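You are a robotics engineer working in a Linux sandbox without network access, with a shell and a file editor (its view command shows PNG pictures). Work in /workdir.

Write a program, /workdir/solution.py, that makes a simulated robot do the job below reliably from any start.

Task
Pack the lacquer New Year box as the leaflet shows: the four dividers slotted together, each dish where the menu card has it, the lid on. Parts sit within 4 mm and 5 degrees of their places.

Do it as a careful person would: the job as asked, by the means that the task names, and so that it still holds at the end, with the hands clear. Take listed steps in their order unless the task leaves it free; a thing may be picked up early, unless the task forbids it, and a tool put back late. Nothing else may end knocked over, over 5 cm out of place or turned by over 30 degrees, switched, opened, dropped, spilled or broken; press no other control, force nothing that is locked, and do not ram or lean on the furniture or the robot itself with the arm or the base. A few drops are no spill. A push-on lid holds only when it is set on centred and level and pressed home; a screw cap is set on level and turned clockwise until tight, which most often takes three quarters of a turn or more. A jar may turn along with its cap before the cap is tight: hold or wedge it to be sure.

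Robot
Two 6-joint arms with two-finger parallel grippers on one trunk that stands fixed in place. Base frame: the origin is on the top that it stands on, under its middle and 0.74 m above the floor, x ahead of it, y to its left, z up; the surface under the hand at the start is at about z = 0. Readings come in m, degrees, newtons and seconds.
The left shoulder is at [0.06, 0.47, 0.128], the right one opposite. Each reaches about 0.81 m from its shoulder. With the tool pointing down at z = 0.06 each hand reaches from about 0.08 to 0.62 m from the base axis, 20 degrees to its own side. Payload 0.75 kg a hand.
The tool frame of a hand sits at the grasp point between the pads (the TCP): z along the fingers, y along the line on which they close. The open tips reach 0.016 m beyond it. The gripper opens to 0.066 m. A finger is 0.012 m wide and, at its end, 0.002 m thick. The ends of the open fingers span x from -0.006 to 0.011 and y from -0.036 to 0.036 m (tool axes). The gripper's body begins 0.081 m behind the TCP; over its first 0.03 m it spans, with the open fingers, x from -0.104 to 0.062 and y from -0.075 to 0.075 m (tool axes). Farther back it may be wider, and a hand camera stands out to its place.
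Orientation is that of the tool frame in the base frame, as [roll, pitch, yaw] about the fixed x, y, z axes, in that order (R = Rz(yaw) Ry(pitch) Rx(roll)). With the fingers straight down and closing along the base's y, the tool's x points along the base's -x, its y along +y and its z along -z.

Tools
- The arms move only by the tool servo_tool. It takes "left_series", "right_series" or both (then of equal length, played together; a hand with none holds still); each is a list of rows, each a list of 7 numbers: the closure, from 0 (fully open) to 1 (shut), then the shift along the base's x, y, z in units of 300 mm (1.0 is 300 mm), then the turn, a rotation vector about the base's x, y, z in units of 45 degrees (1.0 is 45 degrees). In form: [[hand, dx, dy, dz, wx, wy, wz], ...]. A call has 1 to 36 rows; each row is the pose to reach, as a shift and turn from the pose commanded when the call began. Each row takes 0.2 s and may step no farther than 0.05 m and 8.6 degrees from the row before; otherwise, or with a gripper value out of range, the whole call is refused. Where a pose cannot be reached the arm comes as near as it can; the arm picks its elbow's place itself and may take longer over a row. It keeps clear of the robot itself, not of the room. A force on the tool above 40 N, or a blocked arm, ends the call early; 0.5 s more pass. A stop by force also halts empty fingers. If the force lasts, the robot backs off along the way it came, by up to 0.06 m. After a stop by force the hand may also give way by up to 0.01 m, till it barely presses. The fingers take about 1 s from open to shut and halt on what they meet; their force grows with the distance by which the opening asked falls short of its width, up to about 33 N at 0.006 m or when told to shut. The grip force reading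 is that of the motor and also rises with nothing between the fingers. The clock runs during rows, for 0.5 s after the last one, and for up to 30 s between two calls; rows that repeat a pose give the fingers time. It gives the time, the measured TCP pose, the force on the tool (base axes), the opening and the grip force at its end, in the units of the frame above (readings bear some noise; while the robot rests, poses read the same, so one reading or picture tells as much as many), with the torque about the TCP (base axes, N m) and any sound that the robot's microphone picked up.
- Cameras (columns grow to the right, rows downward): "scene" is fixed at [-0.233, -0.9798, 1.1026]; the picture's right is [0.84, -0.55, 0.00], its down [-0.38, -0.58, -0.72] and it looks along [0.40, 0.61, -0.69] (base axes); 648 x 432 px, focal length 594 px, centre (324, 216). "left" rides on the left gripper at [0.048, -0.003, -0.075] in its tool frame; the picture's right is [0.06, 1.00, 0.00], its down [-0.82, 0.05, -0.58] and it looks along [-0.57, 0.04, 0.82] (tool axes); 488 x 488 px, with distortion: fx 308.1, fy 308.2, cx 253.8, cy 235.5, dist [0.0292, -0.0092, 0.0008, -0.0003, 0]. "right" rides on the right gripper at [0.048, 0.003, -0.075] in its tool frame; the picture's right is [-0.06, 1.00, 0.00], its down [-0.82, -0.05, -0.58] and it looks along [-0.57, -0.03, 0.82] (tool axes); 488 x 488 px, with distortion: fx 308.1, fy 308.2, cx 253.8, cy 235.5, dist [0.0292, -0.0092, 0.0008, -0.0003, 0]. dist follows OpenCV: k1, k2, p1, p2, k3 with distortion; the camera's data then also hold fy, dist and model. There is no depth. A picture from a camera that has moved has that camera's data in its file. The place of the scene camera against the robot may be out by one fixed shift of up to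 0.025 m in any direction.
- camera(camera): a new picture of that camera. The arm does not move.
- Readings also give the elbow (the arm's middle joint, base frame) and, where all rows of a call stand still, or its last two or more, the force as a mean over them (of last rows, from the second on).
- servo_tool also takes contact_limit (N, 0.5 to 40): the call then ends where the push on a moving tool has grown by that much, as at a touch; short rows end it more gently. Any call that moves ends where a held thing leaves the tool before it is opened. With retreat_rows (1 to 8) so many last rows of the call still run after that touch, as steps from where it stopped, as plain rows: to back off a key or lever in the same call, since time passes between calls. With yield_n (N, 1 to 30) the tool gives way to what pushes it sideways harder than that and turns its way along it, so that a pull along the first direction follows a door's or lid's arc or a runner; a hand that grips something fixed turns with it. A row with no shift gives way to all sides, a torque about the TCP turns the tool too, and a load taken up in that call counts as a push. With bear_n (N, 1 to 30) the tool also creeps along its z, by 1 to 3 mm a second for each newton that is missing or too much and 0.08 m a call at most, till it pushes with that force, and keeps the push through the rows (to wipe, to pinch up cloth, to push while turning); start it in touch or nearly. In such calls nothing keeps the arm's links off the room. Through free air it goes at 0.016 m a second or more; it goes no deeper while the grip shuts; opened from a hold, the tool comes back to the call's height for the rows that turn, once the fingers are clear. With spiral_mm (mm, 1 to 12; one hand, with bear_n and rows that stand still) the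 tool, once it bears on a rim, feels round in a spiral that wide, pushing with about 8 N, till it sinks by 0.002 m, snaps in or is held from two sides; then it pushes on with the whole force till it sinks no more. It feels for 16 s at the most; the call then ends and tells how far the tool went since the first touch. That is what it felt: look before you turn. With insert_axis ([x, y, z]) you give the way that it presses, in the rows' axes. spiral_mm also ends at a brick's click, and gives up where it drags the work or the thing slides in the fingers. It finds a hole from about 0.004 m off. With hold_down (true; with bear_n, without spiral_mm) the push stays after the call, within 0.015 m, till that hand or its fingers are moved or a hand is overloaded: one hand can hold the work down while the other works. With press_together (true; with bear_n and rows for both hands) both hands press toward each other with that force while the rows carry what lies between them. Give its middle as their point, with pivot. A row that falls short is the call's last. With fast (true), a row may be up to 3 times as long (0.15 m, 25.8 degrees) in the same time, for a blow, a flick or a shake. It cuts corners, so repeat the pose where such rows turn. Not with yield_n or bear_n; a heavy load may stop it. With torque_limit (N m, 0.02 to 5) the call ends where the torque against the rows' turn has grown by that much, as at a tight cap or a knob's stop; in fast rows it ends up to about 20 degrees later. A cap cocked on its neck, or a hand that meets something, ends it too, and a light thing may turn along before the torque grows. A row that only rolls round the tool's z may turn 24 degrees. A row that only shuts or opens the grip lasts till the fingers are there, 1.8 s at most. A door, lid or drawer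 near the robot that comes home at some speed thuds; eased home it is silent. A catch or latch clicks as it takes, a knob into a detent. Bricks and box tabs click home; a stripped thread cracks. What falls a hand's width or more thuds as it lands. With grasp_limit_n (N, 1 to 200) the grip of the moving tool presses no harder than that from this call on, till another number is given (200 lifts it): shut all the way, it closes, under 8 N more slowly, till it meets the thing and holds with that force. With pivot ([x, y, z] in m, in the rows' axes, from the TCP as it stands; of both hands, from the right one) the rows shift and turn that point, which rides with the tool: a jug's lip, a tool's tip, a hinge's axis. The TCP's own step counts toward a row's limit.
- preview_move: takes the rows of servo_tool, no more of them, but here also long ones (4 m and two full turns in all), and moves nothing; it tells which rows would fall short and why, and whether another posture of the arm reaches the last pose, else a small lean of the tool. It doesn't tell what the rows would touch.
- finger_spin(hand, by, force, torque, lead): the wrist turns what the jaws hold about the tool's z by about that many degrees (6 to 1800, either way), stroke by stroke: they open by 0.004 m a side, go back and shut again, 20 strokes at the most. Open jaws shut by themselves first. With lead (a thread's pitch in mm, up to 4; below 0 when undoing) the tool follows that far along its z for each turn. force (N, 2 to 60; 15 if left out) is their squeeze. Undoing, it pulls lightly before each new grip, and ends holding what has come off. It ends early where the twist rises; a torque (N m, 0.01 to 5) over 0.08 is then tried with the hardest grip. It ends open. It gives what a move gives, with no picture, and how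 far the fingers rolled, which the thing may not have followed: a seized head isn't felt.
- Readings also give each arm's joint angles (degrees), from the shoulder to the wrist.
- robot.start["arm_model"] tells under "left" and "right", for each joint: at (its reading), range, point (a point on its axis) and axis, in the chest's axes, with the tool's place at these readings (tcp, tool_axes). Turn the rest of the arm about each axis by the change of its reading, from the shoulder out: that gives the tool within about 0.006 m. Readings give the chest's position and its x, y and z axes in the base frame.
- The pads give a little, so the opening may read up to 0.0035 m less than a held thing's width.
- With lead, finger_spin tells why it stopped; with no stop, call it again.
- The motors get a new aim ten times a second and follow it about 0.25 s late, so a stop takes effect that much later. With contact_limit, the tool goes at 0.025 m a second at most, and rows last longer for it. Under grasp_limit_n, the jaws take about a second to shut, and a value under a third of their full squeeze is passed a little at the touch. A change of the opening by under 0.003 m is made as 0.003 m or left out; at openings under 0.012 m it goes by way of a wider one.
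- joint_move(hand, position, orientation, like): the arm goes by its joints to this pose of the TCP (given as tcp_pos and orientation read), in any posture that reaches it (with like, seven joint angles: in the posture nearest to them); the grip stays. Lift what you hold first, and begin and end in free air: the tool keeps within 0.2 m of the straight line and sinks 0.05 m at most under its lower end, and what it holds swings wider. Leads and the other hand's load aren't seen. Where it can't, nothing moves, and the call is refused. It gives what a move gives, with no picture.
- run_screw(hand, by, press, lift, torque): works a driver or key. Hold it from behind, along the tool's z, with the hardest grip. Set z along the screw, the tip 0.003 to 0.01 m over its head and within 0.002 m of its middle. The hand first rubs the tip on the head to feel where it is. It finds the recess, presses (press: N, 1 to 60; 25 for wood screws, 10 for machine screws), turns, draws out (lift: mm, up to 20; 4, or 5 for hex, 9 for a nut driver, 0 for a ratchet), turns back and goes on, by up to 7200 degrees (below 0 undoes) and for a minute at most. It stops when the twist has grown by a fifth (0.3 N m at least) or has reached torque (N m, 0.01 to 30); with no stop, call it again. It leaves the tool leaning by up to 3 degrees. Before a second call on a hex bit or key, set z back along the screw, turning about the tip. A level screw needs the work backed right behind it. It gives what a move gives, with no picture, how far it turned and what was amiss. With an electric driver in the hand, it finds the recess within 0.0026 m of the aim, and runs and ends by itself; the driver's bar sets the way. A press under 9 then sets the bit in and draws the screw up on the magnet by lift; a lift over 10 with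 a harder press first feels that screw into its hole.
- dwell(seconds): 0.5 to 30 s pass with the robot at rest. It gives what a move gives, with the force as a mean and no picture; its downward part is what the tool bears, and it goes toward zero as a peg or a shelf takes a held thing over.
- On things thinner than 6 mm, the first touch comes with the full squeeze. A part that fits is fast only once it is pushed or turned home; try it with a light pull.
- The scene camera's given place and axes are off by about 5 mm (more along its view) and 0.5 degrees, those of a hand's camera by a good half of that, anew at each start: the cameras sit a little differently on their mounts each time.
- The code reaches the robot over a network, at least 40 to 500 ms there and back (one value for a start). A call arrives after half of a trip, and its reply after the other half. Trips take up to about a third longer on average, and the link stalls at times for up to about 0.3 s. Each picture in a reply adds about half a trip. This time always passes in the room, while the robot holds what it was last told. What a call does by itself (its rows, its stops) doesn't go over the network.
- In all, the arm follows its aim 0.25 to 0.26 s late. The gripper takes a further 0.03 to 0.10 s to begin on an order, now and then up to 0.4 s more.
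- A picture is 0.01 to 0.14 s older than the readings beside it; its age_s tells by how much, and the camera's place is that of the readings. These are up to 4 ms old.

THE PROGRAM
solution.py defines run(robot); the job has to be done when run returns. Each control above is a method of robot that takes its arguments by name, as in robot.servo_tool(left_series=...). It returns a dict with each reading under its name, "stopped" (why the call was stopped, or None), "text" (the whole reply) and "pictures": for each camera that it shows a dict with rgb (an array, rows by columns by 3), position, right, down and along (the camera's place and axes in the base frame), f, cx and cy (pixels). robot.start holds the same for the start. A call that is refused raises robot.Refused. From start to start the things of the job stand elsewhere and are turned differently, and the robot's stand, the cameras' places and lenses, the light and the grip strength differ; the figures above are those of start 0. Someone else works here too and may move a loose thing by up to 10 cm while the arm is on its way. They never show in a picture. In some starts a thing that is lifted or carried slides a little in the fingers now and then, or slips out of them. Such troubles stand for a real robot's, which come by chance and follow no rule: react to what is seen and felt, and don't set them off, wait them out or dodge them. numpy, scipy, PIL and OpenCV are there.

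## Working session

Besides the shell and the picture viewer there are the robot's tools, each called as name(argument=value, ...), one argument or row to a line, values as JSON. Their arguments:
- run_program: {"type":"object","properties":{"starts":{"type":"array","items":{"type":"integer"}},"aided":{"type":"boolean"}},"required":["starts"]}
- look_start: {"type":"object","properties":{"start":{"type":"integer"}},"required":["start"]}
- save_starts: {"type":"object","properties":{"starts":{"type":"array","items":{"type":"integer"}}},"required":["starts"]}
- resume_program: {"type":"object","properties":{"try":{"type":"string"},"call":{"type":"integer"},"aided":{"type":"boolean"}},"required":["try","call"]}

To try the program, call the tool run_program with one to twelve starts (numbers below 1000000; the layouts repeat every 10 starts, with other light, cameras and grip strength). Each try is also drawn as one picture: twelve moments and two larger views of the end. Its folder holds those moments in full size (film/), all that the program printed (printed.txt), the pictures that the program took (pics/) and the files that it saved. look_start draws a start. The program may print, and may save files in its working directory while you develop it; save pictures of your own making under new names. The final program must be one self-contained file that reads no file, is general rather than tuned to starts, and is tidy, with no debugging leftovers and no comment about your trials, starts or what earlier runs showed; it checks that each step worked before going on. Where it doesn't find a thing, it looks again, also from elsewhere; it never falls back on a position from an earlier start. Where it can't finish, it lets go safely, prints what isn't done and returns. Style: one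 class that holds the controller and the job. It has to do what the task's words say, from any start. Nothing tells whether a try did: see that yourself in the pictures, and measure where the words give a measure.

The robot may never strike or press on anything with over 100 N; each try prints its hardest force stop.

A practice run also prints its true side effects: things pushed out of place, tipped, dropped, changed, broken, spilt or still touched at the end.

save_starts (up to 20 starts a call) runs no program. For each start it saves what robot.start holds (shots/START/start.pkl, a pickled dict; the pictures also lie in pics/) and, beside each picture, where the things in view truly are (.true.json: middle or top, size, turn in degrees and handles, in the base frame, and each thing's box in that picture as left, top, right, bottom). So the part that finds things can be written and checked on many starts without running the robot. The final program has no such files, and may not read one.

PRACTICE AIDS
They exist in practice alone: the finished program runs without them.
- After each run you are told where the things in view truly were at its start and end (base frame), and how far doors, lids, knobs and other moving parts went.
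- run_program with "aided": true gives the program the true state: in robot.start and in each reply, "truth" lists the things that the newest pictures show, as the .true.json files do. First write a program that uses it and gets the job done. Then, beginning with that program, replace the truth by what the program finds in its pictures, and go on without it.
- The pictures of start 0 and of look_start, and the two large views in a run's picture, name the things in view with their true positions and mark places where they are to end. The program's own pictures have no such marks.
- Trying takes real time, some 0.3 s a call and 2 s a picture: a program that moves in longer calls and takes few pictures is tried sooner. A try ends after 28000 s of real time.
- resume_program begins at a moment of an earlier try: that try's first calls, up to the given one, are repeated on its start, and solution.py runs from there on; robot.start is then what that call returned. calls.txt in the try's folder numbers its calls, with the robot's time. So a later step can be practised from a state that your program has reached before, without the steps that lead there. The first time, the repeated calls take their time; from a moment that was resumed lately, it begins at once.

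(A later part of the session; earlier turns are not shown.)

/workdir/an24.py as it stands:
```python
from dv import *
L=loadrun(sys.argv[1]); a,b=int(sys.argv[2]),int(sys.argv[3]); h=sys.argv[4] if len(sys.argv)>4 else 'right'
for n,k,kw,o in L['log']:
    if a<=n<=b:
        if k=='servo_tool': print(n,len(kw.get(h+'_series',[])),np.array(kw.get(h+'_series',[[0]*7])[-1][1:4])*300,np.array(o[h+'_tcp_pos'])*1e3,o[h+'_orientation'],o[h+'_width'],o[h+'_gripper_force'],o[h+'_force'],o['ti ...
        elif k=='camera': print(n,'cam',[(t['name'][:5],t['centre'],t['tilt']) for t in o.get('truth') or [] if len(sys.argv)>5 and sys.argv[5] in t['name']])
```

```bash
cd /workdir; python3 an24.py runs/018_start33 52 84 right gold | cut -c1-230; grep -n "NOTE" runs/018_start3*/out.txt | cut -c1-250 | head -30
```

```text
52 2 [0.99 1.89 3.28] [ 183.7 -381.6   30.1] [-178.5, 28.9, 103.1] 0.0182 0.1 [1.6, 2.7, -1.7] 89.1
53 2 [0. 0. 0.] [ 183.7 -381.6   30. ] [-178.8, 28.6, 103.0] 0.003 32.8 [2.8, 3.0, 0.3] 90.6
54 cam [('gold ', [0.194, -0.443, 0.017], 1), ('gold ', [0.224, -0.438, 0.017], 0)]
55 7 [ 2.28  2.25 28.  ] [ 184.2 -383.1   56.3] [-179.0, 28.6, 102.8] 0.003 32.9 [-0.8, 0.2, -3.2] 93.2
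56 4 [-0.68 -1.06 55.97] [ 184.6 -383.   111.5] [-178.9, 28.7, 102.7] 0.003 32.3 [0.6, 0.0, -2.9] 94.8
57 cam [('gold ', [0.194, -0.443, 0.098], 0), ('gold ', [0.224, -0.438, 0.017], 0)]
58 36 [128.99 111.42  -3.13] [ 311.2 -271.2  109. ] [-176.0, 29.9, -101.0] 0.003 32.9 [-2.6, -0.5, 0.0] 103.3
59 16 [73.25 63.44 -1.4 ] [ 385.3 -207.6  106.5] [-176.6, 29.0, -59.8] 0.003 32.4 [-3.1, -1.5, -0.8] 107.3
60 cam [('gold ', [0.362, -0.159, 0.093], 1), ('gold ', [0.224, -0.438, 0.017], 0)]
61 2 [ -2.82   1.8  -23.91] [ 385.8 -205.9   86.4] [-176.6, 28.9, -60.3] 0.003 32.7 [1.2, -0.7, 2.2] 108.9
62 2 [1.72 2.8  4.57] [ 385.  -203.4   87.2] [-176.7, 29.5, -59.9] 0.003 33.3 [-2.5, -1.4, -0.1] 110.0
63 2 [-0.48 -3.4   5.2 ] [ 384.8 -203.9   86.1] [-176.7, 29.4, -60.1] 0.003 32.8 [2.8, 1.0, -0.9] 111.2
64 2 [-1.72 -0.78  0.67] [ 385.  -204.6   86. ] [-176.8, 29.4, -60.1] 0.003 33.5 [2.5, 2.1, -1.4] 112.4
65 2 [2.63 3.05 4.31] [ 384.4 -204.9   86.8] [-177.0, 29.4, -60.3] 0.003 33.3 [0.1, 0.2, -2.5] 113.6
66 5 [ -3.15  -1.22 -39.06] [ 383.7 -204.3   63. ] [-177.0, 29.4, -60.1] 0.003 32.8 [0.9, 0.1, 1.6] 115.4
67 2 [ 1.48 -1.32 -0.63] [ 384.3 -204.5   59.7] [-177.0, 29.3, -60.1] 0.003 32.8 [-0.2, 0.2, 1.2] 116.6
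68 2 [ 3.76  2.26 15.01] [ 384.5 -204.5   59.6] [-176.9, 29.3, -60.1] 0.003 32.4 [0.0, 0.6, -1.9] 117.8
69 2 [0.25 0.06 1.29] [ 385.2 -204.2   60.9] [-176.7, 29.3, -60.0] 0.003 32.9 [-0.2, 0.7, -3.0] 118.9
70 2 [-4.54 -2.13 -3.39] [ 384.4 -204.    61.7] [-176.9, 29.5, -59.9] 0.003 33.4 [3.5, 1.8, -1.6] 120.2
71 10 [-12.85  -3.31  -1.48] [ 370.8 -210.2   61.4] [-176.5, 29.4, -74.4] 0.003 32.5 [3.7, 0.1, -1.4] 123.0
72 2 [ -1.55  -0.8  -11.67] [ 370.6 -209.8   61. ] [-176.6, 29.6, -74.8] 0.003 33.0 [0.7, -1.3, 0.8] 124.1
73 cam [('gold ', [0.361, -0.156, 0.047], 1), ('gold ', [0.224, -0.438, 0.017], 0)]
74 5 [  0.02  -0.08 -10.11] [ 371.6 -209.4   52.6] [-176.1, 29.5, -74.7] 0.003 32.9 [1.4, -0.7, 2.3] 126.3
75 5 [  0.03  -0.1  -10.11] [ 371.9 -209.8   41.6] [-175.9, 29.5, -74.4] 0.003 32.7 [1.9, -1.5, 3.2] 128.1
76 5 [  0.07  -0.17 -11.12] [ 372.  -209.9   34.5] [-175.6, 29.7, -74.3] 0.003 32.9 [-0.7, -4.6, 8.0] 129.9
77 4 [ 1.37  0.79 -3.95] [ 372.4 -209.8   34. ] [-175.5, 29.8, -74.3] 0.003 32.8 [-4.3, -8.2, 15.9] 131.5
78 cam [('gold ', [0.363, -0.157, 0.024], 3), ('gold ', [0.224, -0.438, 0.017], 0)]
79 2 [ 3.2  -0.35 16.1 ] [ 371.9 -210.4   34. ] [-175.7, 29.7, -74.2] 0.003 32.8 [0.8, 1.8, -2.6] 133.1
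80 2 [0. 0. 0.] [ 371.9 -210.2   34.4] [-175.7, 29.8, -74.2] 0.016 0.1 [0.1, 0.4, -1.7] 134.5
81 7 [-1.43  0.46 88.8 ] [ 372.3 -209.   115.5] [-175.9, 30.1, -74.3] 0.016 0.1 [0.3, 0.0, -3.4] 136.7
82 2 [0. 0. 0.] [ 371.5 -207.9  117.4] [-175.6, 30.0, -73.9] 0.0661 0.0 [1.5, 1.2, -1.6] 138.5
83 19 [-64.82  19.49  62.23] [ 310.2 -189.1  179.7] [179.9, -3.7, -120.6] 0.0661 0.0 [0.5, -0.7, -1.5] 143.1
84 cam [('gold ', [0.363, -0.156, 0.018], 0), ('gold ', [0.224, -0.438, 0.017], 0)]
runs/018_start34/out.txt:119:NOTE 274 stopped in row 3 (right hand): the held thing left the tool; the commanded pose is now the measured one ['stopped in row 3 (right hand): the held thing left the tool; the commanded pose is now the measured one']
runs/018_start34/out.txt:132:NOTE 321 stopped in row 1 (left hand): the force on the tool passed its limit at 43 N (the readings are from after the stop); the commanded pose is now the measured one ['stops so far: 1, the hardest at 43 N', 'stopped in
runs/018_start34/out.txt:133:NOTE 322 None ['stops so far: 1, the hardest at 43 N']
runs/018_start34/out.txt:134:NOTE 323 None ['stops so far: 1, the hardest at 43 N']
runs/018_start34/out.txt:136:NOTE 325 None ['stops so far: 1, the hardest at 43 N']
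runs/018_start34/out.txt:137:NOTE 326 None ['stops so far: 1, the hardest at 43 N']
runs/018_start34/out.txt:139:NOTE 329 None ['stops so far: 1, the hardest at 43 N']
runs/018_start34/out.txt:140:NOTE 330 None ['stops so far: 1, the hardest at 43 N']
runs/018_start34/out.txt:141:NOTE 331 None ['stops so far: 1, the hardest at 43 N']
runs/018_start34/out.txt:143:NOTE 333 None ['stops so far: 1, the hardest at 43 N']
runs/018_start34/out.txt:144:NOTE 334 None ['stops so far: 1, the hardest at 43 N']
runs/018_start34/out.txt:145:NOTE 335 None ['stops so far: 1, the hardest at 43 N']
runs/018_start34/out.txt:146:NOTE 337 None ['stops so far: 1, the hardest at 43 N']
runs/018_start34/out.txt:147:NOTE 339 None ['stops so far: 1, the hardest at 43 N']
runs/018_start34/out.txt:148:NOTE 341 None ['stops so far: 1, the hardest at 43 N']
runs/018_start34/out.txt:149:NOTE 343 None ['stops so far: 1, the hardest at 43 N']
runs/018_start34/out.txt:150:NOTE 345 None ['stops so far: 1, the hardest at 43 N']
runs/018_start34/out.txt:151:NOTE 347 None ['stops so far: 1, the hardest at 43 N']
runs/018_start34/out.txt:152:NOTE 349 None ['stops so far: 1, the hardest at 43 N']
runs/018_start34/out.txt:153:NOTE 351 None ['stops so far: 1, the hardest at 43 N']
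runs/018_start34/out.txt:154:NOTE 353 None ['stops so far: 1, the hardest at 43 N']
runs/018_start34/out.txt:156:NOTE 356 None ['stops so far: 1, the hardest at 43 N']
runs/018_start34/out.txt:157:NOTE 357 None ['stops so far: 1, the hardest at 43 N']
runs/018_start34/out.txt:158:NOTE 358 None ['stops so far: 1, the hardest at 43 N']
runs/018_start34/out.txt:160:NOTE 360 None ['stops so far: 1, the hardest at 43 N']
runs/018_start34/out.txt:161:NOTE 361 None ['stops so far: 1, the hardest at 43 N']
runs/018_start34/out.txt:162:NOTE 362 None ['stops so far: 1, the hardest at 43 N']
runs/018_start34/out.txt:163:NOTE 364 None ['stops so far: 1, the hardest at 43 N']
runs/018_start34/out.txt:164:NOTE 366 None ['stops so far: 1, the hardest at 43 N']
runs/018_start34/out.txt:165:NOTE 368 None ['stops so far: 1, the hardest at 43 N']
```

```bash
cd /workdir; grep -h "plan .* right" runs/018_start3[0789]/out.txt | cut -c1-110; grep -h "out of reach" runs/018_start3*/out.txt | cut -c1-300 | head -5; grep -h -E "^[0-9]+ (lid|at lid)" -A6 runs/018_start3[01]/out.txt | cut -c1-120
```

```text
223 plan roe right [0.23 0.04] [ 0.46 -0.19] -25 (69, 23.4) (-36, 3.8)
280 plan lotus root right [0.24 0.04] [ 0.45 -0.12] 0 (69, 23.0) (174, 6.1)
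311 plan kelp right [0.42 0.04] [ 0.44 -0.05] -25 (84, 10.1) (54, 3.8)
341 plan omelette right [0.14 0.12] [ 0.39 -0.2 ] -15 (84, 81.6) (99, 7.3)
400 plan prawn right [0.24 0.04] [ 0.38 -0.13] 0 (69, 23.1) (54, 11.8)
428 plan fish cake right [ 0.2  -0.07] [ 0.37 -0.06] 0 (69, 12.0) (99, 7.4)
492 plan pea right [0.24 0.04] [ 0.32 -0.21] 15 (9, 24.2) (54, 2.7)
553 plan chestnut right [0.24 0.04] [ 0.31 -0.14] 0 (69, 23.0) (9, 7.4)
612 plan bean right [0.34 0.04] [ 0.3  -0.07] -25 (69, 11.0) (144, 3.8)
238 plan roe right [ 0.18 -0.01] [ 0.4 -0.2] -25 (74, 8.3) (-31, 3.8)
294 plan lotus root right [ 0.18 -0.01] [ 0.38 -0.13] 0 (74, 21.0) (14, 7.4)
365 plan kelp right [ 0.18 -0.01] [ 0.36 -0.07] -25 (74, 10.1) (59, 3.8)
394 plan omelette right [0.17 0.07] [ 0.33 -0.21] 0 (74, 27.0) (104, 7.4)
457 plan prawn right [0.17 0.06] [ 0.32 -0.15] 0 (74, 23.0) (44, 8.0)
488 plan fish cake right [0.26 0.03] [ 0.3  -0.08] 0 (74, 17.1) (104, 7.4)
555 plan pea right [0.25 0.04] [ 0.27 -0.23] -25 (74, 11.0) (-121, 3.8)
615 plan chestnut right [0.25 0.04] [ 0.25 -0.17] 0 (74, 26.0) (14, 7.4)
656 plan bean right [0.35 0.02] [ 0.23 -0.1 ] -25 (89, 9.6) (149, 3.8)
244 plan roe right [0.33 0.05] [ 0.43 -0.33] -25 (65, 12.1) (-55, 3.8)
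307 plan lotus root right [ 0.25 -0.02] [ 0.44 -0.26] 0 (65, 27.7) (170, 7.4)
342 plan kelp right [ 0.44 -0.05] [ 0.45 -0.2 ] -25 (50, 11.0) (35, 3.8)
400 plan omelette right [0.26 0.07] [ 0.37 -0.32] -15 (65, 38.7) (80, 7.3)
461 plan prawn right [0.25 0.04] [ 0.38 -0.25] 0 (65, 45.0) (35, 11.8)
475 plan prawn right [0.25 0.04] [ 0.38 -0.25] 0 (65, 44.6) (35, 11.8)
495 plan prawn right [0.17 0.02] [ 0.38 -0.25] 0 (80, 31.5) (35, 11.8)
526 plan fish cake right [ 0.16 -0.09] [ 0.39 -0.18] 0 (80, 64.7) (80, 7.4)
565 plan pea right [0.43 0.04] [ 0.3 -0.3] 15 (-145, 40.0) (35, 2.7)
624 plan chestnut right [0.14 0.1 ] [ 0.31 -0.24] -15 (80, 118.6) (-10, 7.3)
669 plan bean right [ 0.35 -0.04] [ 0.32 -0.17] -25 (50, 11.0) (125, 3.8)
241 plan roe right [0.25 0.03] [ 0.45 -0.24] -25 (76, 22.0) (-59, 3.8)
301 plan lotus root right [0.25 0.03] [ 0.46 -0.17] 0 (76, 24.4) (166, 7.4)
370 plan kelp right [0.25 0.03] [ 0.48 -0.11] -25 (76, 22.5) (31, 3.8)
401 plan kelp right [0.3  0.11] [ 0.48 -0.11] -25 (61, 19.2) (31, 3.8)
430 plan omelette right [0.19 0.11] [ 0.38 -0.22] -15 (76, 62.2) (76, 7.3)
494 plan prawn right [0.25 0.04] [ 0.4  -0.16] 0 (76, 26.4) (31, 11.8)
523 plan fish cake right [ 0.18 -0.06] [ 0.41 -0.09] 0 (76, 58.6) (76, 7.4)
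595 plan pea right [0.25 0.04] [ 0.32 -0.21] 15 (1, 28.6) (31, 2.7)
661 plan chestnut right [0.25 0.04] [ 0.33 -0.14] 0 (76, 26.5) (-14, 7.4)
692 plan chestnut right [ 0.33 -0.14] [ 0.33 -0.14] 0 (-14, 5.7) (-14, 7.4)
737 plan bean right [0.35 0.02] [ 0.35 -0.08] -25 (61, 8.2) (121, 3.8)
772 plan bean right [ 0.35 -0.08] [ 0.35 -0.08] -25 (121, 4.4) (121, 3.8)
648 lid True [ 0.09 -0.11  0.    0.    0.    0.26]
654 at lid [-1.08 -0.23 -1.56 -1.32  7.15 -1.31]
656 width 0.0308
667 over [ 0.47  0.45  0.99  2.68 -2.    3.13]
669 down [-0.35  0.6  -1.04 -1.02  1.61 -5.  ]
670 down [-0.54 -0.   -5.87 -3.39  4.11 -2.44]
MARK lid 677 t=785
   TRUE lacquer lid [ 0.  0. 64.] 1 tilt 0 [0.046, 0.082]
--
796 lid True [ 0.08  0.08  0.    0.    0.   -1.02]
799 at lid [ 0.2   0.07 -0.01 -0.53  0.23  0.61]
801 width 0.031
812 over [-0.49 -0.01 -0.52 -1.    2.59 -0.51]
814 down [ 0.17  1.39 -7.19 -5.33  9.46  0.5 ]
815 down [ -0.95   0.28 -13.53 -14.06  20.22   2.81]
MARK lid 822 t=1388
   TRUE lacquer lid [ 1.26 -0.64 64.  ] 0 tilt 0 [0.046, 0.082]
```

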